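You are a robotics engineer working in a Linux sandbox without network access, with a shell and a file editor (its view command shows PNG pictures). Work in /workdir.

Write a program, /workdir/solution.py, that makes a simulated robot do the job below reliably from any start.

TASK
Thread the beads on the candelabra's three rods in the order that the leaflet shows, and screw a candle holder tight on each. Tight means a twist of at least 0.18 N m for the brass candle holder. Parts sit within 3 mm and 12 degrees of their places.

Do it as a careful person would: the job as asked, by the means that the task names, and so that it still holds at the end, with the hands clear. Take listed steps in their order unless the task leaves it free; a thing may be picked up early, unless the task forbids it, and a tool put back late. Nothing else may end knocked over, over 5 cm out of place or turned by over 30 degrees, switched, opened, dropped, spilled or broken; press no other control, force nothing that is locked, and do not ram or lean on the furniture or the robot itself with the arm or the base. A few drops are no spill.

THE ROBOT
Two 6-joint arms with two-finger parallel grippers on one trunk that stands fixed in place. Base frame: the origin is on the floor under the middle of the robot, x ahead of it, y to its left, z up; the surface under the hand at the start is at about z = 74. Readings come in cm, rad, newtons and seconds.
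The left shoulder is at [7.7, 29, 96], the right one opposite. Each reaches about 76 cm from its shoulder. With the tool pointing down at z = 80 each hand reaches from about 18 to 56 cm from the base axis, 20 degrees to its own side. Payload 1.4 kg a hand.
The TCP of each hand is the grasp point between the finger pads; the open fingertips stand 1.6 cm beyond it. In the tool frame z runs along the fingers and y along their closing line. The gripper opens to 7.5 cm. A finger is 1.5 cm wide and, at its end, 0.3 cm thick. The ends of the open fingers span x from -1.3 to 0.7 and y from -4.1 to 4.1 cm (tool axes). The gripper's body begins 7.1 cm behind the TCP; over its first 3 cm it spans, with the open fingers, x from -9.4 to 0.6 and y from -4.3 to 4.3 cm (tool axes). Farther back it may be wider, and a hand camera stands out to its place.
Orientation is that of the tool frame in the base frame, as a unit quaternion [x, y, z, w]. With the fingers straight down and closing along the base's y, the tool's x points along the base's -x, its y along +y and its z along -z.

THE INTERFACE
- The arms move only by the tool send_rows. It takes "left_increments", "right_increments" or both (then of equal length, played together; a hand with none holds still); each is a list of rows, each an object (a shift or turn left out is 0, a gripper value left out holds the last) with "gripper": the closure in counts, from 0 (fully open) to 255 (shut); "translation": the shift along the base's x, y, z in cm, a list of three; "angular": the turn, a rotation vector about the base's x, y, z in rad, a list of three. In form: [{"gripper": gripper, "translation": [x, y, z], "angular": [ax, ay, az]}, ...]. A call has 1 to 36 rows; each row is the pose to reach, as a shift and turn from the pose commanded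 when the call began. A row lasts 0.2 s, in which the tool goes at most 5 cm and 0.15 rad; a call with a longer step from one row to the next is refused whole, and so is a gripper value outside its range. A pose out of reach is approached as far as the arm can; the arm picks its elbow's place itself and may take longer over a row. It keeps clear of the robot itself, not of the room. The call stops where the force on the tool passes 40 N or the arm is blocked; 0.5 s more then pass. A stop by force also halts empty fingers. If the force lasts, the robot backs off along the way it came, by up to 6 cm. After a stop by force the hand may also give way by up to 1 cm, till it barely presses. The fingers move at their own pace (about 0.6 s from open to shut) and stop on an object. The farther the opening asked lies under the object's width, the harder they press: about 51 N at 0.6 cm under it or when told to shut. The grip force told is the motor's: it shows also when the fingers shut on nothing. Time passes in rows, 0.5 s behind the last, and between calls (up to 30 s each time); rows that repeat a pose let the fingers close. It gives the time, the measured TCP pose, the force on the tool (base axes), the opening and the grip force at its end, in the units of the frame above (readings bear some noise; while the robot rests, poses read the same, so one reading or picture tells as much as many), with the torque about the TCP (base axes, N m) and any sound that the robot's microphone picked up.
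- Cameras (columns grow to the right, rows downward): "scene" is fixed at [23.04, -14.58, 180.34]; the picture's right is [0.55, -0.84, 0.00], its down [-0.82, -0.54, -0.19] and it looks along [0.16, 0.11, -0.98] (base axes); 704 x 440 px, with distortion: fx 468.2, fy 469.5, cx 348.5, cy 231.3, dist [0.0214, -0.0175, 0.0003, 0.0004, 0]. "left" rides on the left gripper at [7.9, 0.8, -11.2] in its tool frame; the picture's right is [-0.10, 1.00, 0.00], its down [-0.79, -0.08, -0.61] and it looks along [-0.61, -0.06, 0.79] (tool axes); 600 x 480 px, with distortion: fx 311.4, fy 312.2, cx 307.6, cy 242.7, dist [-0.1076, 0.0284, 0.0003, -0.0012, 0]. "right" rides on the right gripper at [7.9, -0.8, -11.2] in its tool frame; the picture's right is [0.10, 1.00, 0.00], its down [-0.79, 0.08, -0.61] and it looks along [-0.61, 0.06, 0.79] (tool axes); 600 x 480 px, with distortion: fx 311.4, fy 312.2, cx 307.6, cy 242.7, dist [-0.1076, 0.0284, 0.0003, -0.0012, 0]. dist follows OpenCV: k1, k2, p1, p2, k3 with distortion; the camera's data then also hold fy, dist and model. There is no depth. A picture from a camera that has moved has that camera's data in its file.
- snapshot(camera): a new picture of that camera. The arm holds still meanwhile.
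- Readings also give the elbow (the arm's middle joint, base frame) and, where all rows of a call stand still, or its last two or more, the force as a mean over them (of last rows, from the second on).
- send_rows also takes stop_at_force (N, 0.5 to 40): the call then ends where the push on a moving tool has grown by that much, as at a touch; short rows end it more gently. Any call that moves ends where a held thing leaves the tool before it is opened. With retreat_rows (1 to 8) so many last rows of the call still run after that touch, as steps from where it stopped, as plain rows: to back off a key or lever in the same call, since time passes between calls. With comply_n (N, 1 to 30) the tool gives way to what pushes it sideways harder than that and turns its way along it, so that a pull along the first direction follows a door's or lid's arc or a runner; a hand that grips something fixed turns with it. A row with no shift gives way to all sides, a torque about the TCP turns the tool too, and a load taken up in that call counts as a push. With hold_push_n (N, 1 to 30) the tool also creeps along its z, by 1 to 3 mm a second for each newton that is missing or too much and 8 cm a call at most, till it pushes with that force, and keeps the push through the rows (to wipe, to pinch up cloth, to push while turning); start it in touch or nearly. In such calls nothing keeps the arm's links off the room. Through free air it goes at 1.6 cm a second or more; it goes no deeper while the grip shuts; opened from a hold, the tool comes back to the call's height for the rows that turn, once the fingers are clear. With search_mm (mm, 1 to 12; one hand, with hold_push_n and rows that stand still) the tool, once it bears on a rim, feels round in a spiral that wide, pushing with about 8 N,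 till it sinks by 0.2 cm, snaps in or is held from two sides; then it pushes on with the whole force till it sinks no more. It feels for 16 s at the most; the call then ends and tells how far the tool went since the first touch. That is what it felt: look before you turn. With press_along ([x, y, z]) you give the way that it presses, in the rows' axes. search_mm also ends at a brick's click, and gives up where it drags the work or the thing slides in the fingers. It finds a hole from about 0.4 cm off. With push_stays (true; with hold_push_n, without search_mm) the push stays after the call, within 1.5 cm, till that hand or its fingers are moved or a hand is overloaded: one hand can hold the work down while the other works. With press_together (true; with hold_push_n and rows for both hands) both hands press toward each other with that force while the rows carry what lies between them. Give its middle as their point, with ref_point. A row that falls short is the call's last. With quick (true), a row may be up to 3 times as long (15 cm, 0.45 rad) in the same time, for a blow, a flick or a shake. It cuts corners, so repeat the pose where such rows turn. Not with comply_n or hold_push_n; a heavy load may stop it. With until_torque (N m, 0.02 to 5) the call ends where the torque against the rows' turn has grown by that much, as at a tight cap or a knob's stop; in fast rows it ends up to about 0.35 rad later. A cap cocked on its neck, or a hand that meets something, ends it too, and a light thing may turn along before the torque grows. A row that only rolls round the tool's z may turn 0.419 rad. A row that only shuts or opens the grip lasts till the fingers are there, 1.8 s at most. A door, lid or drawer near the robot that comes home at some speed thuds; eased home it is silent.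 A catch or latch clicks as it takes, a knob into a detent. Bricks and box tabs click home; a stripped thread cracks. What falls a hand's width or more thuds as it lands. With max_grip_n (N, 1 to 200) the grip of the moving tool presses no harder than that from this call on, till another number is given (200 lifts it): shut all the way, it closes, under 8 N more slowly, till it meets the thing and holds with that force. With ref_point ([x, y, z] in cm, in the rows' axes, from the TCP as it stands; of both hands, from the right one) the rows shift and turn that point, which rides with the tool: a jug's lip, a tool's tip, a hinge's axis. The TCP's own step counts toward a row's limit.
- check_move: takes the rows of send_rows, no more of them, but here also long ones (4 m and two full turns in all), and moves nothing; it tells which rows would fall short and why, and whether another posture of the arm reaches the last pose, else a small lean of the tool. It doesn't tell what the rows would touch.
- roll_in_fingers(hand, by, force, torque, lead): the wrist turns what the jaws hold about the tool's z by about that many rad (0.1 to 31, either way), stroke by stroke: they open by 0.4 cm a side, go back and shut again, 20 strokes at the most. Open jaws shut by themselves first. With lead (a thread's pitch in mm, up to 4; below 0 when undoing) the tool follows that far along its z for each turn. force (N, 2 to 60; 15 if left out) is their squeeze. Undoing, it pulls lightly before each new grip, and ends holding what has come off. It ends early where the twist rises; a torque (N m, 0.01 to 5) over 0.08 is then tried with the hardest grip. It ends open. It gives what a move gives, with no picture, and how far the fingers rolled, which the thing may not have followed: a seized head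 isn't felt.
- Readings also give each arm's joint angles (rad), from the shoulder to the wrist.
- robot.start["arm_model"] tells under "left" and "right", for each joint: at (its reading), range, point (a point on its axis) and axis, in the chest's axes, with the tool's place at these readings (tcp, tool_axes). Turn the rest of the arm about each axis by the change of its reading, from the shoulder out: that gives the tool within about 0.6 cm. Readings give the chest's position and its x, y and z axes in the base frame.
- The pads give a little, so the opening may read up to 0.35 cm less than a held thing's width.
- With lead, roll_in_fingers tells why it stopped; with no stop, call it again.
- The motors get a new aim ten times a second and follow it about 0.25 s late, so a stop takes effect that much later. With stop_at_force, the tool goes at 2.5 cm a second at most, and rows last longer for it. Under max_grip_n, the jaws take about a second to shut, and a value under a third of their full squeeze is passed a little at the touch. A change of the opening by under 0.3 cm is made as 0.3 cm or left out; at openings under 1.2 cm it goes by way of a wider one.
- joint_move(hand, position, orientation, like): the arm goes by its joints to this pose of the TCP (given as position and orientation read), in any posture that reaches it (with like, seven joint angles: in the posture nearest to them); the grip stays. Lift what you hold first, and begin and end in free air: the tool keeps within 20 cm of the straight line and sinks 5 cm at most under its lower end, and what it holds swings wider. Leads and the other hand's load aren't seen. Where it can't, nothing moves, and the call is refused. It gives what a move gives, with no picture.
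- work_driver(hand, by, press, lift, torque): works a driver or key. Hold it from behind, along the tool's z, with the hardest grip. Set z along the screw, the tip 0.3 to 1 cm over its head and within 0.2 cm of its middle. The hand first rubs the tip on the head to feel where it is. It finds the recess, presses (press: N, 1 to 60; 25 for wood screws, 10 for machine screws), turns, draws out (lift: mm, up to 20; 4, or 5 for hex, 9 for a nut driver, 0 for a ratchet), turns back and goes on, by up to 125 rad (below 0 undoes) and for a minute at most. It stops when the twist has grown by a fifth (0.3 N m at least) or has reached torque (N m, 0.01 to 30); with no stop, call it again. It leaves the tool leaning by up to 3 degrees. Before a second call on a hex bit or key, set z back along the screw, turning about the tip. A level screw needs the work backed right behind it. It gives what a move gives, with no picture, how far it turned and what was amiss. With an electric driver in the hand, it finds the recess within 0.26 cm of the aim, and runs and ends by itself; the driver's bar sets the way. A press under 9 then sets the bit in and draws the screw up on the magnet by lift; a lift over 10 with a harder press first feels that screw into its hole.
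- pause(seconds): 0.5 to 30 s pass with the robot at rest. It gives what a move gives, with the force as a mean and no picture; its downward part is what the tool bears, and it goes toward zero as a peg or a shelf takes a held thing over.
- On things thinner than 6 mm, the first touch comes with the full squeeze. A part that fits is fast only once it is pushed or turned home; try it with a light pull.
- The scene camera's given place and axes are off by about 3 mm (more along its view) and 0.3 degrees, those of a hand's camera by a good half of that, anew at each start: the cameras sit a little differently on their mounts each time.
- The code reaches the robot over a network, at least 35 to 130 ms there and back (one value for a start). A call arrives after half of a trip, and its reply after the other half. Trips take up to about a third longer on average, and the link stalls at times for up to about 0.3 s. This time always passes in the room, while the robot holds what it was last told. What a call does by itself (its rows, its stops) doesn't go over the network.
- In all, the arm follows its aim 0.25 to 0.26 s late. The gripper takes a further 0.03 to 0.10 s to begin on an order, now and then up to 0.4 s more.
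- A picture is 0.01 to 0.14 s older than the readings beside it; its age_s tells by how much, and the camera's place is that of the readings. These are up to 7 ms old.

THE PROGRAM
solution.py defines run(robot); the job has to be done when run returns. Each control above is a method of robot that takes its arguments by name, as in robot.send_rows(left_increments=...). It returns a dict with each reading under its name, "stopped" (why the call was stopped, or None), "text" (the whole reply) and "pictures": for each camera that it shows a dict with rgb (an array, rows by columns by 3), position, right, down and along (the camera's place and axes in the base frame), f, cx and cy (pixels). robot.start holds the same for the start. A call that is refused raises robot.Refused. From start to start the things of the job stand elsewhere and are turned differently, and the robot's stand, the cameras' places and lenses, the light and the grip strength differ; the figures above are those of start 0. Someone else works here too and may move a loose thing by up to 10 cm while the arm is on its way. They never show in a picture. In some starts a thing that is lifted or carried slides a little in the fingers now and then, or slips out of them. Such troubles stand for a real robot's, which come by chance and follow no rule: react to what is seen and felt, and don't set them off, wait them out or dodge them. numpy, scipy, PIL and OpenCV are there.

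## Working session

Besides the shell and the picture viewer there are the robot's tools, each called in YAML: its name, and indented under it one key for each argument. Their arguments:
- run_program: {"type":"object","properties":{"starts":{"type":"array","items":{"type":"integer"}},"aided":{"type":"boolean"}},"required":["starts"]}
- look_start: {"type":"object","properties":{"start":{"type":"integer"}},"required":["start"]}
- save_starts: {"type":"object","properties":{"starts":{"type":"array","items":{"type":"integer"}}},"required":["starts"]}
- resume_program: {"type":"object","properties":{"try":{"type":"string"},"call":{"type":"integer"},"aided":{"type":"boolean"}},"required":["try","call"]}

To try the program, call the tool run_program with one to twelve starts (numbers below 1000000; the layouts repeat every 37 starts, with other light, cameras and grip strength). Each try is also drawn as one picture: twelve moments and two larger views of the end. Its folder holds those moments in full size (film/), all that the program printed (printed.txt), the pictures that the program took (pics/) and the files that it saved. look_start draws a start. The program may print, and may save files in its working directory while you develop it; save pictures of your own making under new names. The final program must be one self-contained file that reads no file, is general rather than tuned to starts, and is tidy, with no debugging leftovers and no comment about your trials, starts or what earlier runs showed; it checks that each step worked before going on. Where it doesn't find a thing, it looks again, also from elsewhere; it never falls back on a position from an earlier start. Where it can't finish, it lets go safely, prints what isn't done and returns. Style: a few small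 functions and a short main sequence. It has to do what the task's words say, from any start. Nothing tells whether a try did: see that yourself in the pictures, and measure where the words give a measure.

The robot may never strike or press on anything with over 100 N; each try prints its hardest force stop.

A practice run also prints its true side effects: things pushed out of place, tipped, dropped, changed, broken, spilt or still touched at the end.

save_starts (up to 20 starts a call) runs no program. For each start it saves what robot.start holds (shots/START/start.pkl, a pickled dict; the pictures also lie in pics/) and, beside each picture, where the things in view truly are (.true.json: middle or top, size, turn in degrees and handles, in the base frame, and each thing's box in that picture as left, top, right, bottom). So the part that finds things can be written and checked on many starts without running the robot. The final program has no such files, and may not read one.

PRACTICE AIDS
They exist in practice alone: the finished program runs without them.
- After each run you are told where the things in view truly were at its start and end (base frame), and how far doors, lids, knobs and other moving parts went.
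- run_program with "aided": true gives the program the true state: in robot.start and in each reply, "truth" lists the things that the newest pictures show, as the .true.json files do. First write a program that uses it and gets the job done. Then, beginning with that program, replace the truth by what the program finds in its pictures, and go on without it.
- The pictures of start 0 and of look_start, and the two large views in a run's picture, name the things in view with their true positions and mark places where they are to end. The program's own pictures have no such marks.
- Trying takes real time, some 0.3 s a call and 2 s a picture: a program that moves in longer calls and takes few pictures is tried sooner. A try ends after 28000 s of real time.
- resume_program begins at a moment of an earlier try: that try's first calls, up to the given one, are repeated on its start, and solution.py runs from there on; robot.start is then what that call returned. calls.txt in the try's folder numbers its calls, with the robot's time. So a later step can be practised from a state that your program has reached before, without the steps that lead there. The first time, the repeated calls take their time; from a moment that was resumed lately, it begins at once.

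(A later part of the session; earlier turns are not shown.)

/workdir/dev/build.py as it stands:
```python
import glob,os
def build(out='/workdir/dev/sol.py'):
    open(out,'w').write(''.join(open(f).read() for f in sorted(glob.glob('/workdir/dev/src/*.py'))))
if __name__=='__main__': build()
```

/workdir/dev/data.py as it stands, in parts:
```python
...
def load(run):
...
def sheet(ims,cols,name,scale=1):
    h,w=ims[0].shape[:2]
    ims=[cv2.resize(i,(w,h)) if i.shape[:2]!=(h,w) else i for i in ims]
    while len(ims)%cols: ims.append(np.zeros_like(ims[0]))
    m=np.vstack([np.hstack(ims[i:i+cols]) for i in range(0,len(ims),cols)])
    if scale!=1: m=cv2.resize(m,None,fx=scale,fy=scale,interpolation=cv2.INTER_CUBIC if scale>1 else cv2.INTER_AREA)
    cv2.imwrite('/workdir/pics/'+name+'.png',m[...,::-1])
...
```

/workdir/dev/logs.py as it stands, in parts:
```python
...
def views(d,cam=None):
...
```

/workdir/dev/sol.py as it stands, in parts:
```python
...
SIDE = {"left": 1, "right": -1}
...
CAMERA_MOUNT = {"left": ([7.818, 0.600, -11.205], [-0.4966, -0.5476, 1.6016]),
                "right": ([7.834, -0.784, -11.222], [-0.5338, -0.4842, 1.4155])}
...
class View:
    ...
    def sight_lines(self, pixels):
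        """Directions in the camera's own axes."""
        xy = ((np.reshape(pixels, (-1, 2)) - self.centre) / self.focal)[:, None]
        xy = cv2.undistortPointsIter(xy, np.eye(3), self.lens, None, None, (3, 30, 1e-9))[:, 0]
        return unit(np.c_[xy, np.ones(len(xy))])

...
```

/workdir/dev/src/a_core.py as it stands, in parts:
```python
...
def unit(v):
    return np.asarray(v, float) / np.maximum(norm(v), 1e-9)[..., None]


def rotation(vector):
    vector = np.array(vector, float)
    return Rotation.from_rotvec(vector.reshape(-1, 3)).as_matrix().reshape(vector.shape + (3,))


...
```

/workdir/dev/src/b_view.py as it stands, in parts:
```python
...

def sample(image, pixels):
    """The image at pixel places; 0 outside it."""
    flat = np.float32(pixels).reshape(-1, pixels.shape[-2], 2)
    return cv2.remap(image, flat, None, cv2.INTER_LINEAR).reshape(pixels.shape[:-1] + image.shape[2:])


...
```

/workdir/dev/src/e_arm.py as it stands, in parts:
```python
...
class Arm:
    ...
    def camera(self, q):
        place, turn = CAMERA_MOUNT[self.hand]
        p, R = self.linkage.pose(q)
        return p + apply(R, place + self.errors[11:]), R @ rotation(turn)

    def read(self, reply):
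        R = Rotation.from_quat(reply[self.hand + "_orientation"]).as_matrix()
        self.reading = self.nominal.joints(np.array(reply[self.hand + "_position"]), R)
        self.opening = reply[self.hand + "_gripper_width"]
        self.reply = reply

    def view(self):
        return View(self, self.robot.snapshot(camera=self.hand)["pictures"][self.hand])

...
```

run_program:
  starts: [8,25,18,22,19,36,14,15,3,7]
  aided: true

```text
start 8: the program ran to its end; ended at 93 s after 71 calls; force stops 0; side effects: none; picture: runs/016_start8/film.png
truly, at the start (base frame, cm): candelabra base middle [41.7, 1.2, 83.5], turned 9.0 degrees; gold spacer bead middle [45.5, 27.1, 75.6], turned -81.0 degrees; large teal bead middle [28.6, -14.9, 76.6], turned -4.0 degrees; pink faceted bead middle [45.1, -9.3, 76.0], turned 9.0 degrees; large cream pearl middle [35.8, 48.2, 75.1], turned -99.0 degrees; purple barrel bead middle [52.7, -16.4, 76.4], turned 106.0 degrees; gold spacer bead middle [23.6, 26.8, 75.6], turned 15.0 degrees; purple barrel bead middle [33.1, -12.0, 76.4], turned 17.0 degrees; large cream pearl middle [48.2, 36.7, 76.2], turned -121.0 degrees; large teal bead middle [50.5, -10.1, 76.6], turned -29.0 degrees; large cream pearl middle [25.8, 5.8, 76.2], turned -135.0 degrees; pink faceted bead middle [60.7, -12.5, 74.9], turned 20.0 degrees; gold spacer bead middle [34.4, -19.9, 75.6], turned 1.0 degrees; gold spacer bead middle [56.2, -20.5, 75.6], turned -163.0 degrees; large teal bead middle [36.5, 29.7, 76.6], turned 90.0 degrees; pink faceted bead middle [44.8, 43.7, 76.0], turned 17.0 degrees
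truly, at the end (base frame, cm): candelabra base middle [41.7, 1.2, 83.5], turned 9.0 degrees; gold spacer bead middle [45.5, 27.1, 75.6], turned -81.0 degrees; large teal bead middle [31.9, -15.1, 76.6], turned -4.0 degrees; pink faceted bead middle [45.1, -9.3, 76.0], turned 9.0 degrees; large cream pearl middle [35.8, 48.2, 75.1], turned -99.0 degrees; purple barrel bead middle [52.7, -16.4, 76.4], turned 106.0 degrees; gold spacer bead middle [23.6, 26.8, 75.6], turned 15.0 degrees; purple barrel bead middle [33.1, -12.0, 76.4], turned 17.0 degrees; large cream pearl middle [48.2, 36.7, 76.2], turned -121.0 degrees; large teal bead middle [50.5, -10.1, 76.6], turned -29.0 degrees; large cream pearl middle [25.8, 5.8, 76.2], turned -135.0 degrees; pink faceted bead middle [60.7, -12.5, 74.9], turned 20.0 degrees; gold spacer bead middle [34.4, -19.9, 75.6], turned 1.0 degrees; gold spacer bead middle [56.2, -20.5, 75.6], turned -163.0 degrees; large teal bead middle [36.5, 29.7, 76.6], turned 90.0 degrees; pink faceted bead middle [44.8, 43.7, 76.0], turned 17.0 degrees

start 25: the program ran to its end; ended at 89 s after 71 calls; force stops 0; side effects: none; picture: runs/016_start25/film.png
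truly, at the start (base frame, cm): candelabra base middle [45.4, 8.4, 83.5], turned 100.0 degrees; gold spacer bead middle [51.1, 25.4, 75.6], turned -6.0 degrees; large teal bead middle [37.1, -23.1, 76.6], turned -167.0 degrees; pink faceted bead middle [34.3, -28.8, 76.0], turned 73.0 degrees; large cream pearl middle [47.3, 31.5, 76.1], turned 123.0 degrees; purple barrel bead middle [40.6, -30.0, 76.4], turned 168.0 degrees; gold spacer bead middle [25.9, 3.8, 74.9], turned -78.0 degrees; purple barrel bead middle [59.9, -22.5, 76.4], turned -26.0 degrees; large cream pearl middle [32.4, 41.0, 75.1], turned 49.0 degrees; large teal bead middle [45.3, -28.4, 76.6], turned -73.0 degrees; large cream pearl middle [47.0, 25.0, 76.1], turned -78.0 degrees; pink faceted bead middle [54.3, -18.1, 76.0], turned -146.0 degrees; gold spacer bead middle [33.7, -18.8, 75.6], turned 7.0 degrees; gold spacer bead middle [30.3, -24.2, 74.5], turned -80.0 degrees; large teal bead middle [31.5, 10.5, 76.6], turned 115.0 degrees; pink faceted bead middle [42.1, 37.7, 74.9], turned -50.0 degrees
truly, at the end (base frame, cm): candelabra base middle [45.4, 8.4, 83.5], turned 100.0 degrees; gold spacer bead middle [51.1, 25.4, 75.6], turned -6.0 degrees; large teal bead middle [37.1, -23.1, 76.6], turned -167.0 degrees; pink faceted bead middle [34.3, -28.8, 76.0], turned 73.0 degrees; large cream pearl middle [47.3, 31.5, 76.1], turned 123.0 degrees; purple barrel bead middle [40.6, -30.0, 76.4], turned 168.0 degrees; gold spacer bead middle [25.9, 3.8, 74.9], turned -78.0 degrees; purple barrel bead middle [59.9, -22.5, 76.4], turned -26.0 degrees; large cream pearl middle [32.4, 41.0, 75.1], turned 49.0 degrees; large teal bead middle [45.3, -28.4, 76.6], turned -73.0 degrees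; large cream pearl middle [47.0, 25.0, 76.1], turned -78.0 degrees; pink faceted bead middle [54.3, -18.1, 76.0], turned -146.0 degrees; gold spacer bead middle [33.7, -18.8, 75.6], turned 7.0 degrees; gold spacer bead middle [30.3, -24.2, 74.5], turned -80.0 degrees; large teal bead middle [31.5, 10.5, 76.6], turned 115.0 degrees; pink faceted bead middle [42.1, 37.7, 74.9], turned -50.0 degrees

start 18: the program ran to its end; ended at 94 s after 71 calls; force stops 0; side effects: none; picture: runs/016_start18/film.png
truly, at the start (base frame, cm): candelabra base middle [61.1, -6.3, 83.5], turned -101.0 degrees; gold spacer bead middle [69.8, 3.4, 75.6], turned 20.0 degrees; large teal bead middle [51.9, -29.7, 76.6], turned 57.0 degrees; pink faceted bead middle [42.1, -20.6, 76.0], turned -33.0 degrees; large cream pearl middle [54.3, 31.9, 75.1], turned 115.0 degrees; purple barrel bead middle [47.0, -31.2, 76.4], turned 168.0 degrees; gold spacer bead middle [44.5, 5.8, 75.6], turned -79.0 degrees; purple barrel bead middle [60.1, -35.4, 76.4], turned 127.0 degrees; large cream pearl middle [52.7, 21.7, 76.1], turned -160.0 degrees; large teal bead middle [40.5, -31.6, 76.6], turned 81.0 degrees; large cream pearl middle [65.5, 11.1, 76.1], turned -125.0 degrees; pink faceted bead middle [68.1, -34.6, 74.9], turned -12.0 degrees; gold spacer bead middle [52.6, -37.3, 75.6], turned 84.0 degrees; gold spacer bead middle [47.9, -22.0, 75.6], turned 48.0 degrees; large teal bead middle [57.6, 17.2, 76.6], turned -146.0 degrees; pink faceted bead middle [62.5, 31.0, 74.9], turned -37.0 degrees
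truly, at the end (base frame, cm): candelabra base middle [61.1, -6.3, 83.5], turned -101.0 degrees; gold spacer bead middle [69.8, 3.4, 75.6], turned 20.0 degrees; large teal bead middle [51.9, -29.7, 76.6], turned 57.0 degrees; pink faceted bead middle [42.1, -20.6, 76.0], turned -33.0 degrees; large cream pearl middle [54.3, 31.9, 75.1], turned 115.0 degrees; purple barrel bead middle [47.0, -31.2, 76.4], turned 168.0 degrees; gold spacer bead middle [44.5, 5.8, 75.6], turned -79.0 degrees; purple barrel bead middle [60.1, -35.4, 76.4], turned 127.0 degrees; large cream pearl middle [52.7, 21.7, 76.1], turned -160.0 degrees; large teal bead middle [40.5, -31.6, 76.6], turned 81.0 degrees; large cream pearl middle [65.5, 11.1, 76.1], turned -125.0 degrees; pink faceted bead middle [68.1, -34.6, 74.9], turned -12.0 degrees; gold spacer bead middle [52.6, -37.3, 75.6], turned 84.0 degrees; gold spacer bead middle [47.9, -22.0, 75.6], turned 48.0 degrees; large teal bead middle [57.6, 17.2, 76.6], turned -146.0 degrees; pink faceted bead middle [62.5, 31.0, 74.9], turned -37.0 degrees

start 22: the program ran to its end; ended at 90 s after 71 calls; force stops 0; side effects: none; picture: runs/016_start22/film.png
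truly, at the start (base frame, cm): candelabra base middle [49.8, 20.4, 83.5], turned -76.0 degrees; gold spacer bead middle [59.2, 12.2, 75.6], turned -13.0 degrees; large teal bead middle [50.5, 1.6, 76.6], turned -172.0 degrees; pink faceted bead middle [47.7, -11.1, 76.0], turned 113.0 degrees; large cream pearl middle [25.9, 41.9, 76.2], turned 36.0 degrees; purple barrel bead middle [64.6, -5.2, 76.4], turned 67.0 degrees; gold spacer bead middle [42.6, 12.2, 75.6], turned -86.0 degrees; purple barrel bead middle [50.8, -5.5, 76.4], turned 91.0 degrees; large cream pearl middle [35.0, 49.3, 76.2], turned -99.0 degrees; large teal bead middle [62.3, 4.4, 76.6], turned 3.0 degrees; large cream pearl middle [30.3, 37.9, 76.2], turned 153.0 degrees; pink faceted bead middle [42.8, -13.8, 76.0], turned 20.0 degrees; gold spacer bead middle [68.4, -3.5, 74.5], turned 99.0 degrees; gold spacer bead middle [43.7, -5.5, 75.6], turned -170.0 degrees; large teal bead middle [33.2, 33.1, 76.6], turned -180.0 degrees; pink faceted bead middle [27.7, 48.2, 76.0], turned 49.0 degrees
truly, at the end (base frame, cm): candelabra base middle [49.8, 20.4, 83.5], turned -76.0 degrees; gold spacer bead middle [59.2, 12.2, 75.6], turned -13.0 degrees; large teal bead middle [50.5, 1.6, 76.6], turned -172.0 degrees; pink faceted bead middle [47.7, -11.1, 76.0], turned 113.0 degrees; large cream pearl middle [25.9, 41.9, 76.2], turned 36.0 degrees; purple barrel bead middle [64.6, -5.2, 76.4], turned 67.0 degrees; gold spacer bead middle [42.6, 12.2, 75.6], turned -86.0 degrees; purple barrel bead middle [50.8, -5.5, 76.4], turned 91.0 degrees; large cream pearl middle [35.0, 49.3, 76.2], turned -99.0 degrees; large teal bead middle [62.3, 4.4, 76.6], turned 3.0 degrees; large cream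 pearl middle [30.3, 37.9, 76.2], turned 153.0 degrees; pink faceted bead middle [42.8, -13.8, 76.0], turned 20.0 degrees; gold spacer bead middle [68.4, -3.5, 74.5], turned 99.0 degrees; gold spacer bead middle [43.7, -5.5, 75.6], turned -170.0 degrees; large teal bead middle [33.2, 33.1, 76.6], turned -180.0 degrees; pink faceted bead middle [27.7, 48.2, 76.0], turned 49.0 degrees

start 19: the program ran to its end; ended at 96 s after 71 calls; force stops 0; side effects: none; picture: runs/016_start19/film.png
truly, at the start (base frame, cm): candelabra base middle [53.6, -11.5, 83.5], turned -103.0 degrees; gold spacer bead middle [65.3, 0.6, 75.6], turned -76.0 degrees; large teal bead middle [33.1, -30.4, 76.6], turned -89.0 degrees; pink faceted bead middle [59.7, -41.5, 74.9], turned -109.0 degrees; large cream pearl middle [62.0, 19.7, 76.1], turned -84.0 degrees; purple barrel bead middle [52.0, -41.9, 76.4], turned -103.0 degrees; gold spacer bead middle [42.6, 4.1, 75.6], turned 62.0 degrees; purple barrel bead middle [31.6, -38.2, 76.4], turned -153.0 degrees; large cream pearl middle [57.9, 22.1, 76.2], turned 149.0 degrees; large teal bead middle [45.4, -30.7, 76.6], turned -29.0 degrees; large cream pearl middle [63.6, 10.3, 76.1], turned -103.0 degrees; pink faceted bead middle [52.0, -35.0, 76.0], turned -160.0 degrees; gold spacer bead middle [38.4, -39.7, 75.6], turned 169.0 degrees; gold spacer bead middle [39.5, -34.8, 75.6], turned -143.0 degrees; large teal bead middle [55.4, 8.7, 76.6], turned 137.0 degrees; pink faceted bead middle [67.4, 18.9, 76.0], turned -130.0 degrees
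truly, at the end (base frame, cm): candelabra base middle [53.6, -11.5, 83.5], turned -103.0 degrees; gold spacer bead middle [65.3, 0.6, 75.6], turned -76.0 degrees; large teal bead middle [33.1, -30.4, 76.6], turned -89.0 degrees; pink faceted bead middle [59.7, -41.5, 74.9], turned -109.0 degrees; large cream pearl middle [62.0, 19.7, 76.1], turned -84.0 degrees; purple barrel bead middle [52.0, -41.9, 76.4], turned -103.0 degrees; gold spacer bead middle [42.6, 4.1, 75.6], turned 62.0 degrees; purple barrel bead middle [31.6, -38.2, 76.4], turned -153.0 degrees; large cream pearl middle [57.9, 22.1, 76.2], turned 149.0 degrees; large teal bead middle [45.4, -30.7, 76.6], turned -29.0 degrees; large cream pearl middle [63.6, 10.3, 76.1], turned -103.0 degrees; pink faceted bead middle [52.0, -35.0, 76.0], turned -160.0 degrees; gold spacer bead middle [38.4, -39.7, 75.6], turned 169.0 degrees; gold spacer bead middle [39.5, -34.8, 75.6], turned -143.0 degrees; large teal bead middle [55.4, 8.7, 76.6], turned 137.0 degrees; pink faceted bead middle [67.4, 18.9, 76.0], turned -130.0 degrees

start 36: the program ran to its end; ended at 95 s after 71 calls; force stops 0; side effects: none; picture: runs/016_start36/film.png
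truly, at the start (base frame, cm): candelabra base middle [54.9, -1.1, 83.5], turned -79.0 degrees; gold spacer bead middle [60.3, 14.7, 75.6], turned -65.0 degrees; large teal bead middle [56.7, -18.0, 76.6], turned -79.0 degrees; pink faceted bead middle [41.7, -29.2, 76.0], turned -12.0 degrees; large cream pearl middle [59.0, 25.6, 76.1], turned 156.0 degrees; purple barrel bead middle [59.3, -31.0, 76.4], turned 72.0 degrees; gold spacer bead middle [51.6, 14.1, 75.6], turned -123.0 degrees; purple barrel bead middle [71.7, -24.7, 75.0], turned -56.0 degrees; large cream pearl middle [31.7, 20.4, 76.2], turned 166.0 degrees; large teal bead middle [46.8, -33.3, 76.6], turned -165.0 degrees; large cream pearl middle [55.3, 23.0, 76.1], turned -79.0 degrees; pink faceted bead middle [65.1, -18.2, 76.0], turned -93.0 degrees; gold spacer bead middle [47.0, -27.4, 75.6], turned -4.0 degrees; gold spacer bead middle [48.0, -21.2, 75.6], turned -173.0 degrees; large teal bead middle [43.0, 4.0, 76.6], turned 119.0 degrees; pink faceted bead middle [37.3, 22.1, 76.0], turned -88.0 degrees
truly, at the end (base frame, cm): candelabra base middle [54.9, -1.1, 83.5], turned -79.0 degrees; gold spacer bead middle [60.3, 14.7, 75.6], turned -65.0 degrees; large teal bead middle [56.7, -18.0, 76.6], turned -79.0 degrees; pink faceted bead middle [41.7, -29.2, 76.0], turned -12.0 degrees; large cream pearl middle [59.0, 25.6, 76.1], turned 156.0 degrees; purple barrel bead middle [59.3, -31.0, 76.4], turned 72.0 degrees; gold spacer bead middle [51.6, 14.1, 75.6], turned -123.0 degrees; purple barrel bead middle [71.7, -24.7, 75.0], turned -56.0 degrees; large cream pearl middle [31.7, 20.4, 76.2], turned 166.0 degrees; large teal bead middle [46.8, -33.3, 76.6], turned -165.0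 degrees; large cream pearl middle [55.3, 23.0, 76.1], turned -79.0 degrees; pink faceted bead middle [65.1, -18.2, 76.0], turned -93.0 degrees; gold spacer bead middle [47.0, -27.4, 75.6], turned -4.0 degrees; gold spacer bead middle [48.0, -21.2, 75.6], turned -173.0 degrees; large teal bead middle [43.0, 4.0, 76.6], turned 119.0 degrees; pink faceted bead middle [37.3, 22.1, 76.0], turned -88.0 degrees

start 14: the program ran to its end; ended at 91 s after 71 calls; force stops 0; side effects: none; picture: runs/016_start14/film.png
truly, at the start (base frame, cm): candelabra base middle [50.1, 18.5, 83.5], turned -77.0 degrees; gold spacer bead middle [57.1, 28.4, 75.6], turned -29.0 degrees; large teal bead middle [41.1, -2.8, 76.6], turned 90.0 degrees; pink faceted bead middle [45.7, -11.3, 76.0], turned -33.0 degrees; large cream pearl middle [49.5, 55.5, 75.1], turned -90.0 degrees; purple barrel bead middle [30.4, -3.0, 75.3], turned -179.0 degrees; gold spacer bead middle [29.1, 29.7, 75.6], turned 153.0 degrees; purple barrel bead middle [57.3, -1.7, 76.4], turned -177.0 degrees; large cream pearl middle [31.4, 42.6, 76.2], turned 52.0 degrees; large teal bead middle [62.3, -1.0, 76.6], turned -98.0 degrees; large cream pearl middle [54.8, 48.2, 75.1], turned 69.0 degrees; pink faceted bead middle [50.1, 1.3, 76.0], turned 116.0 degrees; gold spacer bead middle [53.3, -9.0, 75.6], turned -37.0 degrees; gold spacer bead middle [67.6, -7.9, 74.5], turned 110.0 degrees; large teal bead middle [36.4, 31.1, 76.6], turned 64.0 degrees; pink faceted bead middle [27.0, 50.2, 75.3], turned -127.0 degrees
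truly, at the end (base frame, cm): candelabra base middle [50.1, 18.5, 83.5], turned -77.0 degrees; gold spacer bead middle [57.1, 28.4, 75.6], turned -29.0 degrees; large teal bead middle [41.1, -2.8, 76.6], turned 90.0 degrees; pink faceted bead middle [45.7, -11.3, 76.0], turned -33.0 degrees; large cream pearl middle [49.5, 55.5, 75.1], turned -90.0 degrees; purple barrel bead middle [30.4, -3.0, 75.3], turned -179.0 degrees; gold spacer bead middle [29.1, 29.7, 75.6], turned 153.0 degrees; purple barrel bead middle [57.3, -1.7, 76.4], turned -177.0 degrees; large cream pearl middle [31.4, 42.6, 76.2], turned 52.0 degrees; large teal bead middle [62.3, -1.0, 76.6], turned -98.0 degrees; large cream pearl middle [54.8, 48.2, 75.1], turned 69.0 degrees; pink faceted bead middle [50.1, 1.3, 76.0], turned 116.0 degrees; gold spacer bead middle [53.3, -9.0, 75.6], turned -37.0 degrees; large teal bead middle [36.4, 31.1, 76.6], turned 64.0 degrees; pink faceted bead middle [27.0, 50.2, 75.3], turned -127.0 degrees; large cream pearl middle [38.3, -9.4, 76.2], turned -22.0 degrees

start 15: the program ran to its end; ended at 92 s after 71 calls; force stops 0; side effects: none; picture: runs/016_start15/film.png
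truly, at the start (base frame, cm): candelabra base middle [52.3, 9.7, 83.5], turned -76.0 degrees; gold spacer bead middle [56.0, 28.3, 75.6], turned 179.0 degrees; large teal bead middle [68.4, -15.7, 76.6], turned 123.0 degrees; pink faceted bead middle [48.6, -15.2, 76.0], turned -51.0 degrees; large cream pearl middle [37.5, 45.9, 75.1], turned -120.0 degrees; purple barrel bead middle [44.7, -19.6, 76.4], turned -70.0 degrees; gold spacer bead middle [44.2, 3.6, 75.6], turned 110.0 degrees; purple barrel bead middle [63.7, -10.4, 76.4], turned -101.0 degrees; large cream pearl middle [29.0, 38.2, 76.2], turned -121.0 degrees; large teal bead middle [53.8, -7.8, 76.6], turned -107.0 degrees; large cream pearl middle [51.6, 33.8, 76.1], turned -76.0 degrees; pink faceted bead middle [43.5, -10.0, 76.0], turned -146.0 degrees; gold spacer bead middle [50.7, -19.8, 75.6], turned -117.0 degrees; gold spacer bead middle [39.0, -15.0, 75.6], turned -120.0 degrees; large teal bead middle [36.0, 21.9, 76.6], turned 0.0 degrees; pink faceted bead middle [42.3, 42.3, 76.0], turned 104.0 degrees
truly, at the end (base frame, cm): candelabra base middle [52.3, 9.7, 83.5], turned -76.0 degrees; gold spacer bead middle [56.0, 28.3, 75.6], turned 179.0 degrees; large teal bead middle [68.4, -15.7, 76.6], turned 123.0 degrees; pink faceted bead middle [48.6, -15.2, 76.0], turned -51.0 degrees; large cream pearl middle [37.5, 45.9, 75.1], turned -120.0 degrees; purple barrel bead middle [44.7, -19.6, 76.4], turned -70.0 degrees; gold spacer bead middle [44.2, 3.6, 75.6], turned 110.0 degrees; purple barrel bead middle [63.7, -10.4, 76.4], turned -101.0 degrees; large cream pearl middle [29.0, 38.2, 76.2], turned -121.0 degrees; large teal bead middle [53.8, -7.8, 76.6], turned -107.0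 degrees; large cream pearl middle [51.6, 33.8, 76.1], turned -76.0 degrees; pink faceted bead middle [43.5, -10.0, 76.0], turned -146.0 degrees; gold spacer bead middle [50.7, -19.8, 75.6], turned -117.0 degrees; gold spacer bead middle [39.0, -15.0, 75.6], turned -120.0 degrees; large teal bead middle [36.0, 21.9, 76.6], turned 0.0 degrees; pink faceted bead middle [42.3, 42.3, 76.0], turned 104.0 degrees

start 3: the program ran to its end; ended at 96 s after 71 calls; force stops 0; side effects: none; picture: runs/016_start3/film.png
truly, at the start (base frame, cm): candelabra base middle [52.3, -3.6, 83.5], turned -84.0 degrees; gold spacer bead middle [60.8, -2.5, 75.6], turned -37.0 degrees; large teal bead middle [62.7, -21.1, 76.6], turned 34.0 degrees; pink faceted bead middle [65.9, -29.1, 75.3], turned 74.0 degrees; large cream pearl middle [38.4, 19.6, 76.2], turned -66.0 degrees; purple barrel bead middle [47.7, -26.7, 76.4], turned -24.0 degrees; gold spacer bead middle [49.7, 17.9, 75.6], turned 24.0 degrees; purple barrel bead middle [39.2, -26.1, 76.4], turned 109.0 degrees; large cream pearl middle [44.3, 34.1, 75.1], turned 54.0 degrees; large teal bead middle [55.0, -26.1, 76.6], turned 159.0 degrees; large cream pearl middle [55.0, 20.3, 76.1], turned -84.0 degrees; pink faceted bead middle [34.1, -25.5, 75.1], turned 15.0 degrees; gold spacer bead middle [41.0, -30.5, 75.6], turned -25.0 degrees; gold spacer bead middle [40.4, -34.6, 75.6], turned 146.0 degrees; large teal bead middle [43.3, -5.8, 76.6], turned 147.0 degrees; pink faceted bead middle [52.4, 33.4, 74.9], turned -57.0 degrees
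truly, at the end (base frame, cm): candelabra base middle [52.3, -3.6, 83.5], turned -84.0 degrees; gold spacer bead middle [60.8, -2.5, 75.6], turned -37.0 degrees; large teal bead middle [62.7, -21.1, 76.6], turned 34.0 degrees; pink faceted bead middle [65.9, -29.1, 75.3], turned 74.0 degrees; large cream pearl middle [38.4, 19.6, 76.2], turned -66.0 degrees; purple barrel bead middle [47.7, -26.7, 76.4], turned -24.0 degrees; gold spacer bead middle [49.7, 17.9, 75.6], turned 24.0 degrees; purple barrel bead middle [39.2, -26.1, 76.4], turned 109.0 degrees; large cream pearl middle [44.3, 34.1, 75.1], turned 54.0 degrees; large teal bead middle [55.0, -26.1, 76.6], turned 159.0 degrees; large cream pearl middle [55.0, 20.3, 76.1], turned -84.0 degrees; pink faceted bead middle [34.1, -25.5, 75.1], turned 15.0 degrees; gold spacer bead middle [41.0, -30.5, 75.6], turned -25.0 degrees; gold spacer bead middle [40.4, -34.6, 75.6], turned 146.0 degrees; large teal bead middle [43.3, -5.8, 76.6], turned 147.0 degrees; pink faceted bead middle [52.4, 33.4, 74.9], turned -57.0 degrees

start 7: the program ran to its end; ended at 79 s after 71 calls; force stops 0; side effects: none; picture: runs/016_start7/film.png
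truly, at the start (base frame, cm): candelabra base middle [37.1, 5.1, 83.5], turned -79.0 degrees; gold spacer bead middle [38.2, 21.1, 75.6], turned 173.0 degrees; large teal bead middle [22.6, -17.6, 76.6], turned -125.0 degrees; pink faceted bead middle [51.5, -20.4, 76.0], turned 54.0 degrees; large cream pearl middle [26.1, 42.9, 75.1], turned 136.0 degrees; purple barrel bead middle [46.5, -25.6, 76.4], turned 129.0 degrees; purple barrel bead middle [45.2, -10.7, 76.4], turned -79.0 degrees; large cream pearl middle [21.3, 40.1, 75.1], turned -161.0 degrees; large teal bead middle [40.1, -18.9, 76.6], turned -28.0 degrees; large cream pearl middle [27.7, 26.9, 76.2], turned -163.0 degrees; pink faceted bead middle [28.2, -15.2, 76.0], turned 104.0 degrees; gold spacer bead middle [27.7, -21.9, 75.6], turned -142.0 degrees; gold spacer bead middle [29.0, -26.7, 75.6], turned 72.0 degrees; large teal bead middle [22.8, 9.3, 76.6], turned 55.0 degrees; pink faceted bead middle [36.9, 39.4, 76.0], turned 80.0 degrees; large cream pearl middle [31.5, -19.6, 76.2], turned -175.0 degrees
truly, at the end (base frame, cm): candelabra base middle [37.1, 5.1, 83.5], turned -79.0 degrees; gold spacer bead middle [38.2, 21.1, 75.6], turned 173.0 degrees; large teal bead middle [22.6, -17.6, 76.6], turned -125.0 degrees; pink faceted bead middle [51.5, -20.4, 76.0], turned 54.0 degrees; large cream pearl middle [26.1, 42.9, 75.1], turned 136.0 degrees; purple barrel bead middle [46.5, -25.6, 76.4], turned 129.0 degrees; purple barrel bead middle [45.2, -10.7, 76.4], turned -79.0 degrees; large cream pearl middle [21.3, 40.1, 75.1], turned -161.0 degrees; large teal bead middle [40.1, -18.9, 76.6], turned -28.0 degrees; large cream pearl middle [27.7, 26.9, 76.2], turned -163.0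 degrees; pink faceted bead middle [28.2, -15.2, 76.0], turned 104.0 degrees; gold spacer bead middle [27.7, -21.9, 75.6], turned -142.0 degrees; gold spacer bead middle [29.0, -26.7, 75.6], turned 72.0 degrees; pink faceted bead middle [36.9, 39.4, 76.0], turned 80.0 degrees; large cream pearl middle [31.5, -19.6, 76.2], turned -175.0 degrees; purple barrel bead middle [27.3, 11.2, 76.4], turned 173.0 degrees
```

```bash
cd /workdir; cat runs/01[56]_*/printed.txt; cat > /tmp/s1.py <<'E'
import sys; sys.path.insert(0,'/workdir/dev')
from data import *
arms,V,L=load('016_start18')
sheet([np.uint8(v.rgb) for v in V[:12]],4,'a',.75)
E
python3 /tmp/s1.py
```

```text
(no output)
```

View /workdir/pics/a.png

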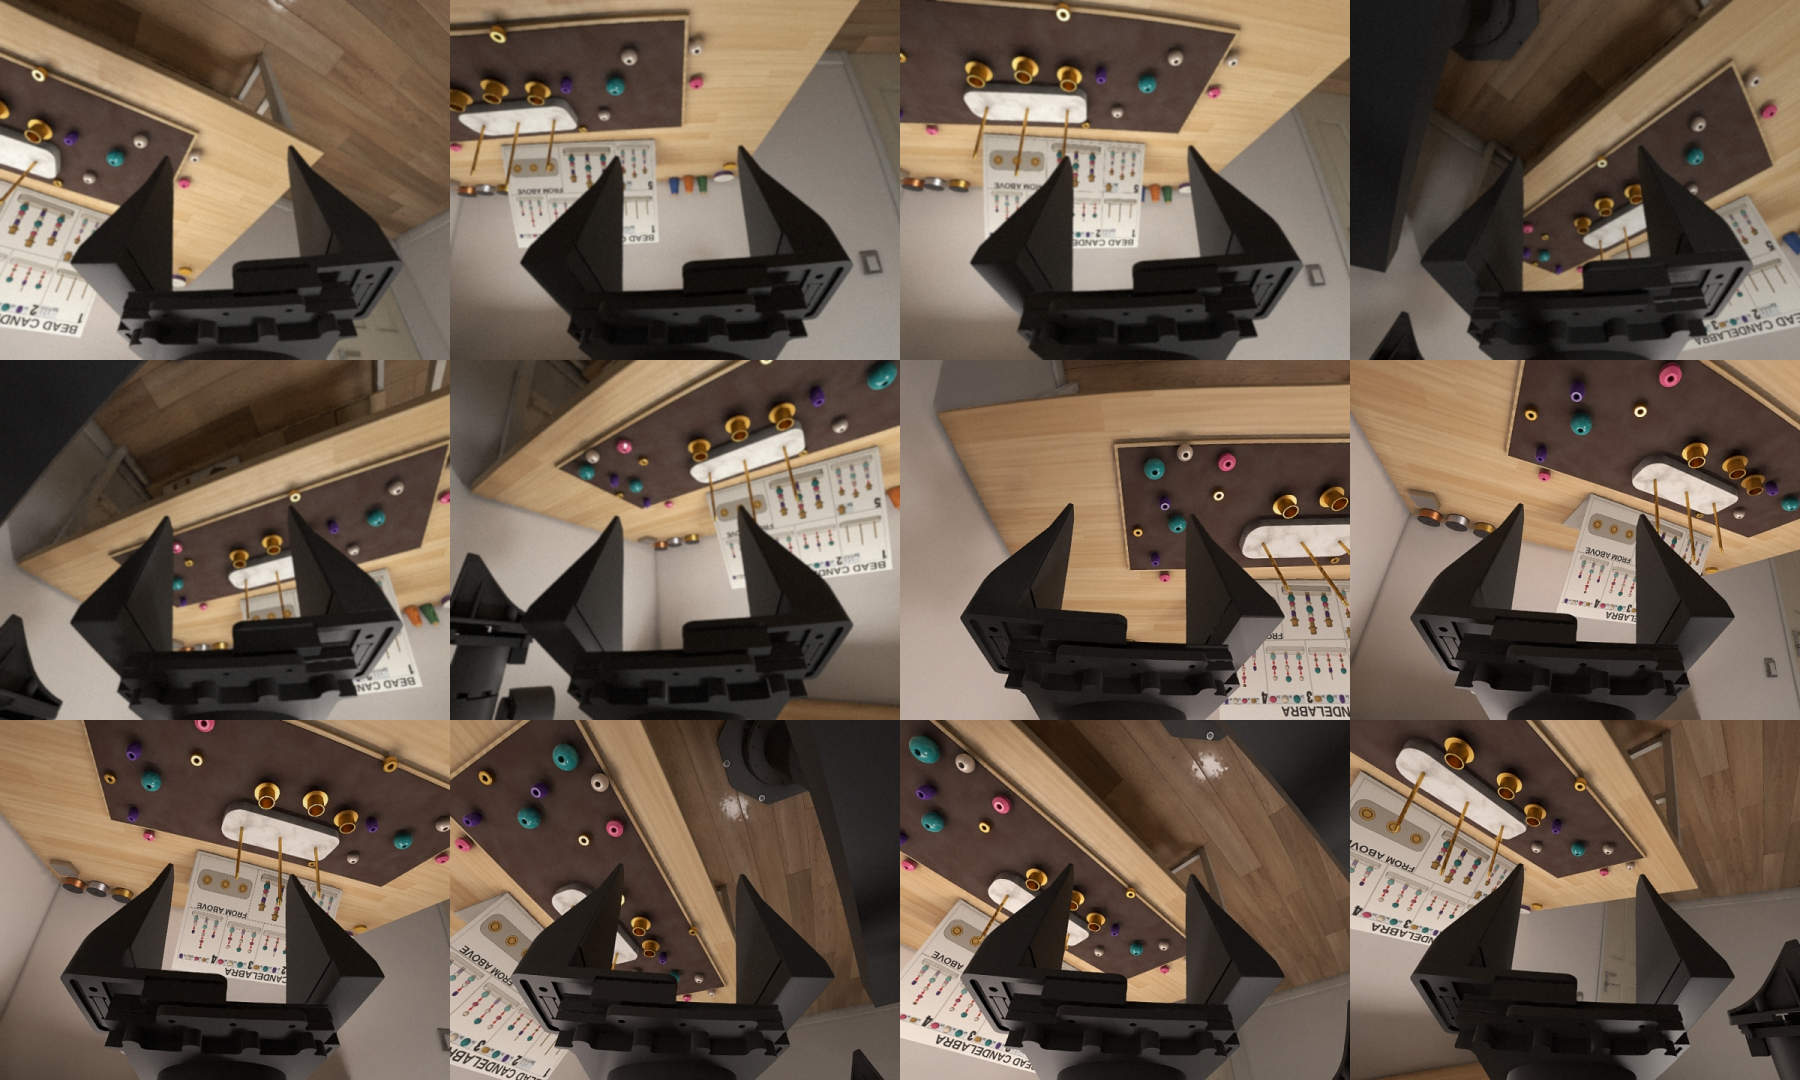

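```bash
cd /workdir/dev; cat >> data.py <<'E'
RUNS=sorted([os.path.basename(d) for d in glob.glob('/workdir/runs/01[56]_*')],key=lambda r:int(r.split('start')[1]))
E
cat > /tmp/s2.py <<'E'
import sys; sys.path.insert(0,'/workdir/dev')
from data import *
ims={h:[] for h in SIDE}
for run in RUNS:
    arms,V,L=load(run)
    for h,a in arms.items():
        W=[v for v in V if v.arm is a]
        m=np.percentile([v.rgb for v in W],85,axis=0)
        ims[h].append(np.uint8(np.hstack([m[175:235,195:255],m[175:235,360:420]])))
    print(run,L[-1]['r'].get('left_gripper_width'),L[-1]['r'].get('right_gripper_width'),W[0].focal,W[0].centre,W[0].lens)
sheet(ims['left'][:12]+ims['right'][:12],4,'a',3.5)
E
python3 /tmp/s2.py
```

```text
015_start0 7.5 7.5 [311.4 312.2] [307.6 242.7] [-0.108  0.028  0.    -0.001  0.   ]
015_start1 7.5 7.5 [311.4 312.2] [307.6 242.7] [-0.108  0.028  0.    -0.001  0.   ]
015_start2 7.49 7.49 [311.4 312.2] [307.6 242.7] [-0.108  0.028  0.    -0.001  0.   ]
016_start3 7.5 7.5 [311.4 312.2] [307.6 242.7] [-0.108  0.028  0.    -0.001  0.   ]
016_start7 7.5 7.5 [311.4 312.2] [307.6 242.7] [-0.108  0.028  0.    -0.001  0.   ]
016_start8 7.5 7.5 [311.4 312.2] [307.6 242.7] [-0.108  0.028  0.    -0.001  0.   ]
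016_start14 7.5 7.5 [311.4 312.2] [307.6 242.7] [-0.108  0.028  0.    -0.001  0.   ]
016_start15 7.5 7.5 [311.4 312.2] [307.6 242.7] [-0.108  0.028  0.    -0.001  0.   ]
016_start18 7.49 7.49 [311.4 312.2] [307.6 242.7] [-0.108  0.028  0.    -0.001  0.   ]
016_start19 7.5 7.5 [311.4 312.2] [307.6 242.7] [-0.108  0.028  0.    -0.001  0.   ]
016_start22 7.51 7.51 [311.4 312.2] [307.6 242.7] [-0.108  0.028  0.    -0.001  0.   ]
016_start25 7.49 7.49 [311.4 312.2] [307.6 242.7] [-0.108  0.028  0.    -0.001  0.   ]
016_start36 7.5 7.5 [311.4 312.2] [307.6 242.7] [-0.108  0.028  0.    -0.001  0.   ]
```

View /workdir/pics/a.png

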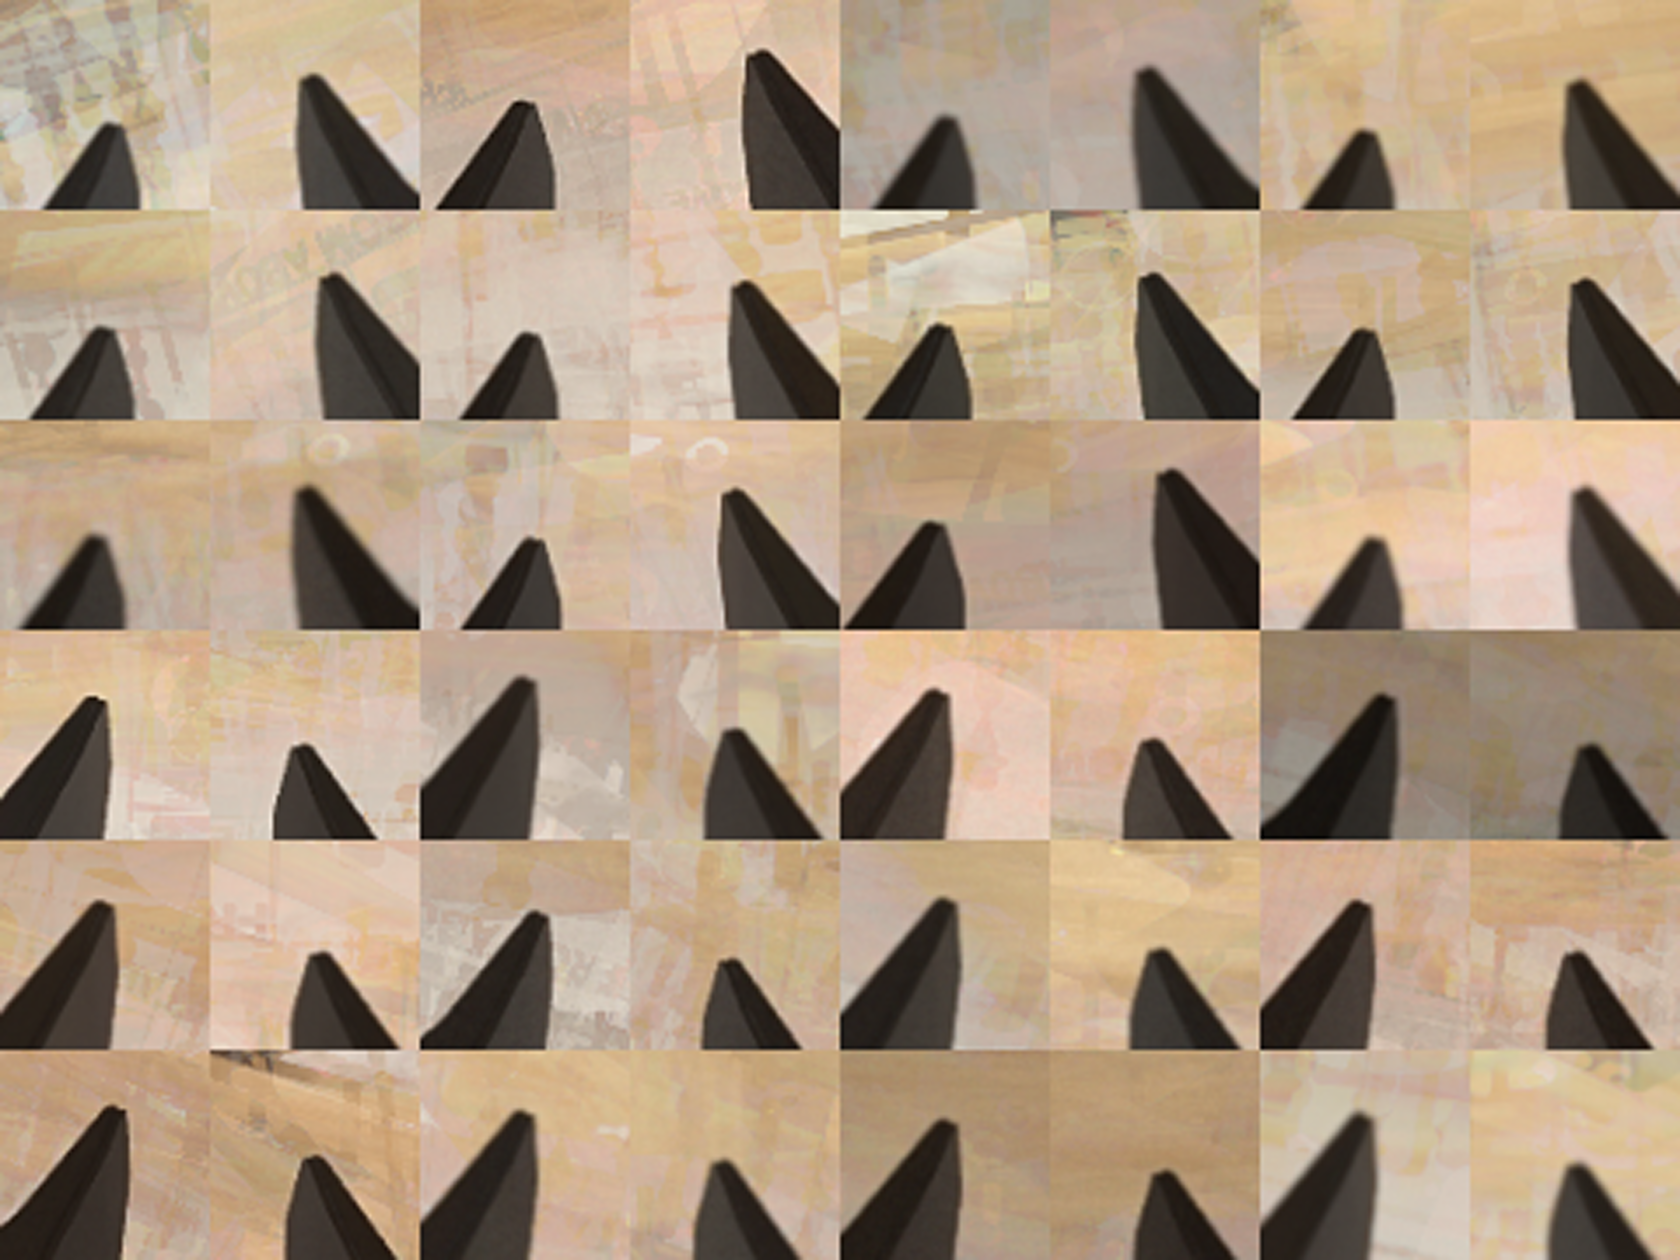

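```bash
cd /workdir/dev; cat > /tmp/s3.py <<'E'
import sys; sys.path.insert(0,'/workdir/dev')
from data import *
def tips(views):
    lit=np.percentile([v.rgb[...,1] for v in views],85,axis=0); out=[]
    for left in (195,360):
        crop=cv2.resize(lit[175:235,left:left+60],None,fx=4,fy=4)
        rows,cols=np.nonzero(crop<np.percentile(crop,[3,60]).mean()); top=rows<rows.min()+12
        out.append([left+(cols[top].mean()-1.5)/4,175+(rows[top].mean()-1.5)/4])
    return np.array(out)
T={h:[] for h in SIDE}
for run in RUNS+['014_start11','014_start12']:
    arms,V,L=load(run)
    for h,a in arms.items():
        W=[v for v in V if v.arm is a]; t=tips(W[:6]); T[h].append(W[0].sight_lines(t))
        r=L[0]['r']; R=Rotation.from_quat(r[h+'_orientation']).as_matrix()
        print(h,t.ravel(),(t-tips(W)).ravel(),R.T@(r['pictures'][h]['position']-np.array(r[h+'_position'])))
for h in SIDE:
    d=np.mean(T[h],0)@rotation(CAMERA_MOUNT[h][1]).T; c=np.array(CAMERA_MOUNT[h][0])
    f=lambda x:(unit(np.array([[x[0],-x[1],x[2]],[x[0],x[1],x[2]]])-c)-d).ravel()
    s=least_squares(f,[0,3.8,1.5]); print(h,s.x,s.fun*311)
E
python3 /tmp/s3.py
```

```text
left [246.941 174.914 388.985 197.59 ] [ 20.578 -36.594  -0.016   0.047] [  7.825   0.567 -11.194]
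right [221.06  195.271 384.07  177.5  ] [ -0.01    0.009  -2.111 -31.496] [  7.798  -0.765 -11.237]
left [223.808 205.029 397.063 190.589] [-0.041  0.018  0.037  0.002] [  7.811   0.614 -11.187]
right [223.783 189.794 389.406 204.445] [ 0.031  0.188 -0.007 -0.031] [  7.832  -0.818 -11.232]
left [224.701 209.73  387.76  195.563] [-0.015  0.202  0.011  0.004] [  7.806   0.61  -11.211]
right [221.588 193.324 385.281 176.156] [  0.005   0.037  -3.576 -31.128] [  7.819  -0.758 -11.229]
left [224.187 213.494 391.096 199.26 ] [-0.096 -0.004  0.031 -0.003] [  7.824   0.592 -11.211]
right [229.289 194.534 394.017 208.999] [-0.17  -0.043  0.036  0.001] [  7.824  -0.743 -11.24 ]
left [223.744 209.739 394.781 194.317] [ 0.023  0.164 -0.035  0.002] [  7.79    0.619 -11.193]
right [223.162 193.767 391.401 208.257] [-0.046 -0.001  0.02   0.001] [  7.859  -0.789 -11.213]
left [225.305 211.283 392.621 196.58 ] [-0.031  0.007 -0.009  0.019] [  7.828   0.617 -11.157]
right [227.56  196.584 411.531 177.649] [ -0.025   0.006  23.212 -32.568] [  7.819  -0.798 -11.223]
left [223.022 208.786 359.75  177.625] [-0.034 -0.022 -0.094  0.719] [  7.812   0.6   -11.205]
right [224.046 193.035 384.073 174.914] [ -0.029   0.018  -6.958 -32.365] [  7.83   -0.783 -11.22 ]
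left [224.026 210.02  392.429 195.874] [-0.084 -0.215  0.025  0.007] [  7.812   0.605 -11.217]
right [222.433 193.526 389.926 208.247] [-0.037 -0.023 -0.002 -0.022] [  7.857  -0.786 -11.192]
left [221.424 209.258 387.679 195.279] [0.024 0.011 0.012 0.165] [  7.827   0.615 -11.207]
right [226.684 192.264 367.673 176.021] [-0.064  0.149  0.012  0.339] [  7.827  -0.796 -11.213]
left [226.553 210.02  389.707 196.069] [-0.013  0.018  0.043  0.006] [  7.835   0.569 -11.187]
right [223.388 193.578 386.258 207.981] [ 0.027 -0.009  0.01   0.182] [  7.862  -0.795 -11.208]
left [220.78  205.282 394.204 190.346] [ 0.001 -0.03   0.004  0.002] [  7.804   0.618 -11.233]
right [224.16  196.262 392.421 210.776] [-0.068  0.161  0.059  0.014] [  7.838  -0.76  -11.227]
left [252.516 176.024 392.509 195.537] [ 25.6   -33.957  -0.07   -0.018] [  7.828   0.599 -11.204]
right [223.023 194.269 390.49  209.001] [ 0.031 -0.057  0.003  0.188] [  7.828  -0.786 -11.22 ]
left [225.095 208.004 393.397 193.05 ] [ 0.018  0.044 -0.046 -0.006] [  7.84    0.598 -11.201]
right [228.764 192.828 391.602 206.764] [0.011 0.044 0.233 0.154] [  7.832  -0.79  -11.223]
left [207.987 175.904 391.319 194.55 ] [-17.703 -32.843  -0.041  -0.014] [  7.836   0.6   -11.201]
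right [220.268 192.885 416.143 187.402] [ -0.056   0.032  24.249 -19.903] [  7.805  -0.787 -11.221]
left [210.191 176.013 393.781 199.102] [-15.113 -37.27    0.029   0.019] [  7.808   0.599 -11.217]
right [220.512 191.808 385.979 205.861] [ 0.059 -0.049 -0.1    0.026] [  7.831  -0.793 -11.224]
left [ 2.097  3.093 -0.996] [-3.561 -0.157 -1.425  3.156  0.035  1.954]
right [0.265 4.19  2.513] [ 4.889 -0.014  2.768 -5.294  0.164 -2.327]
```

```bash
cd /workdir/dev; python3 - <<'E'
s=open('src/b_view.py').read()
s=s.replace('''def sample(image, pixels):''','''def fingertips(views):
    """Directions to the ends of the open fingers, which are dark in every picture of a camera."""
    brightest = np.max([cv2.GaussianBlur(view.rgb[..., 1], (0, 0), 0.7) for view in views], 0)
    tips = []
    for left in (195, 360):
        crop = cv2.resize(brightest[175:235, left:left + 60], None, fx=4, fy=4)
        _, labels, stats, _ = cv2.connectedComponentsWithStats(np.uint8(crop < np.percentile(crop, [3, 50]).mean()))
        rows, columns = np.nonzero(labels == 1 + stats[1:, cv2.CC_STAT_AREA].argmax())
        top = rows < rows.min() + 12
        tips.append([left + (columns[top].mean() - 1.5) / 4, 175 + (rows[top].mean() - 1.5) / 4])
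    return views[0].sight_lines(tips)


def sample(image, pixels):''')
open('src/b_view.py','w').write(s)
E
python3 build.py; cat > /tmp/s3.py <<'E'
import sys; sys.path.insert(0,'/workdir/dev')
from data import *
T={h:[] for h in SIDE}
for run in RUNS+['014_start11','014_start12']:
    arms,V,L=load(run)
    for h,a in arms.items():
        W=[v for v in V if v.arm is a]; t=fingertips(W[:6]); T[h].append(t)
        print(h,abs(t-fingertips(W)).max()*311,end='; ')
print()
for h in SIDE:
    d=np.mean(T[h],0)@rotation(CAMERA_MOUNT[h][1]).T; c=np.array(CAMERA_MOUNT[h][0])
    f=lambda x:(unit(np.array([[x[0],-x[1],x[2]],[x[0],x[1],x[2]]])-c)-d).ravel()
    s=least_squares(f,[0,3.8,1.5]); print(h,s.x,s.fun*311)
    f=lambda x:(unit(np.array([[x[0],-3.88,x[1]],[x[0],3.88,x[1]]])-c)-d).ravel()
    s=least_squares(f,[0,1.5]); print(h,s.x,s.fun*311)
    for t in T[h]:
        d=t@rotation(CAMERA_MOUNT[h][1]).T
        s=least_squares(lambda x:(unit(np.array([[.55,-3.88,1.3],[.55,3.88,1.3]])-c-x)-d).ravel(),[0,0,0]); print(s.x,round(abs(s.fun).max()*311,2),end='')
    print()
E
python3 /tmp/s3.py
```

```text
left 0.043419734188040765; right 0.21695586240714254; left 0.1855041671508601; right 0.2245751772333845; left 0.007647723154961095; right 0.20011474980377486; left 0.10817495614747208; right 0.2212826798726233; left 0.04742412741672242; right 0.03573629005212542; left 0.18394044443065016; right 0.04190357283540211; left 0.034103883351046194; right 0.04717541483282603; left 0.3286454546240429; right 0.20217747385844606; left 0.18005466471669113; right 0.1807998730482631; left 0.042978297993450765; right 0.3989903858198493; left 0.13761187185113663; right 0.04451342471551395; left 0.02204093445596507; right 0.2317835809698694; left 0.20771574221301972; right 0.252607920866592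; left 30.985194158564422; right 0.2215692990349893; left 0.2004644511782716; right 0.09964292213469306; 
left [ 1.967  3.162 -1.085] [-0.916 -0.036 -0.402  0.829  0.004  0.503]
left [0.666 1.165] [-1.27   2.2    0.214  1.167  3.    -0.078]
[ 0.227  0.189 -0.156] 0.02[-0.46  -0.005  0.436] 0.08[ 0.137  0.244 -0.188] 0.04[0.105 0.177 0.195] 0.0[-0.224  0.069  0.396] 0.29[0.004 0.105 0.172] 0.31[-0.036  0.245 -0.006] 0.14[-0.076  0.13   0.221] 0.03[-0.035  0.31   0.045] 0.08[ 0.154  0.156 -0.176] 0.07[-0.481  0.128  0.443] 0.03[0.045 0.071 0.004] 0.1[-0.159  0.077  0.148] 0.17[-0.543  0.066 -0.599] 14.35[0.044 0.082 0.311] 0.04
right [0.143 4.132 2.129] [-0.032 -0.003 -0.002  0.02   0.003  0.024]
right [0.599 1.338] [-0.147  1.068  0.198  0.137  0.735 -0.179]
[ 0.038  0.193 -0.041] 0.14[-0.184  0.078 -0.14 ] 0.0[-0.122  0.132  0.075] 0.16[-0.015 -0.182 -0.055] 0.2[-0.156  0.041  0.176] 0.05[ 0.269 -0.034 -0.339] 0.11[-0.143  0.029  0.062] 0.05[-0.13   0.088  0.125] 0.26[ 0.012 -0.017 -0.285] 0.1[ 0.082  0.133 -0.231] 0.23[-0.074 -0.019  0.241] 0.09[-0.1    0.054  0.125] 0.17[ 0.029 -0.113 -0.276] 0.03[-0.33   0.105  0.41 ] 0.1[-0.087  0.224 -0.109] 0.04
```

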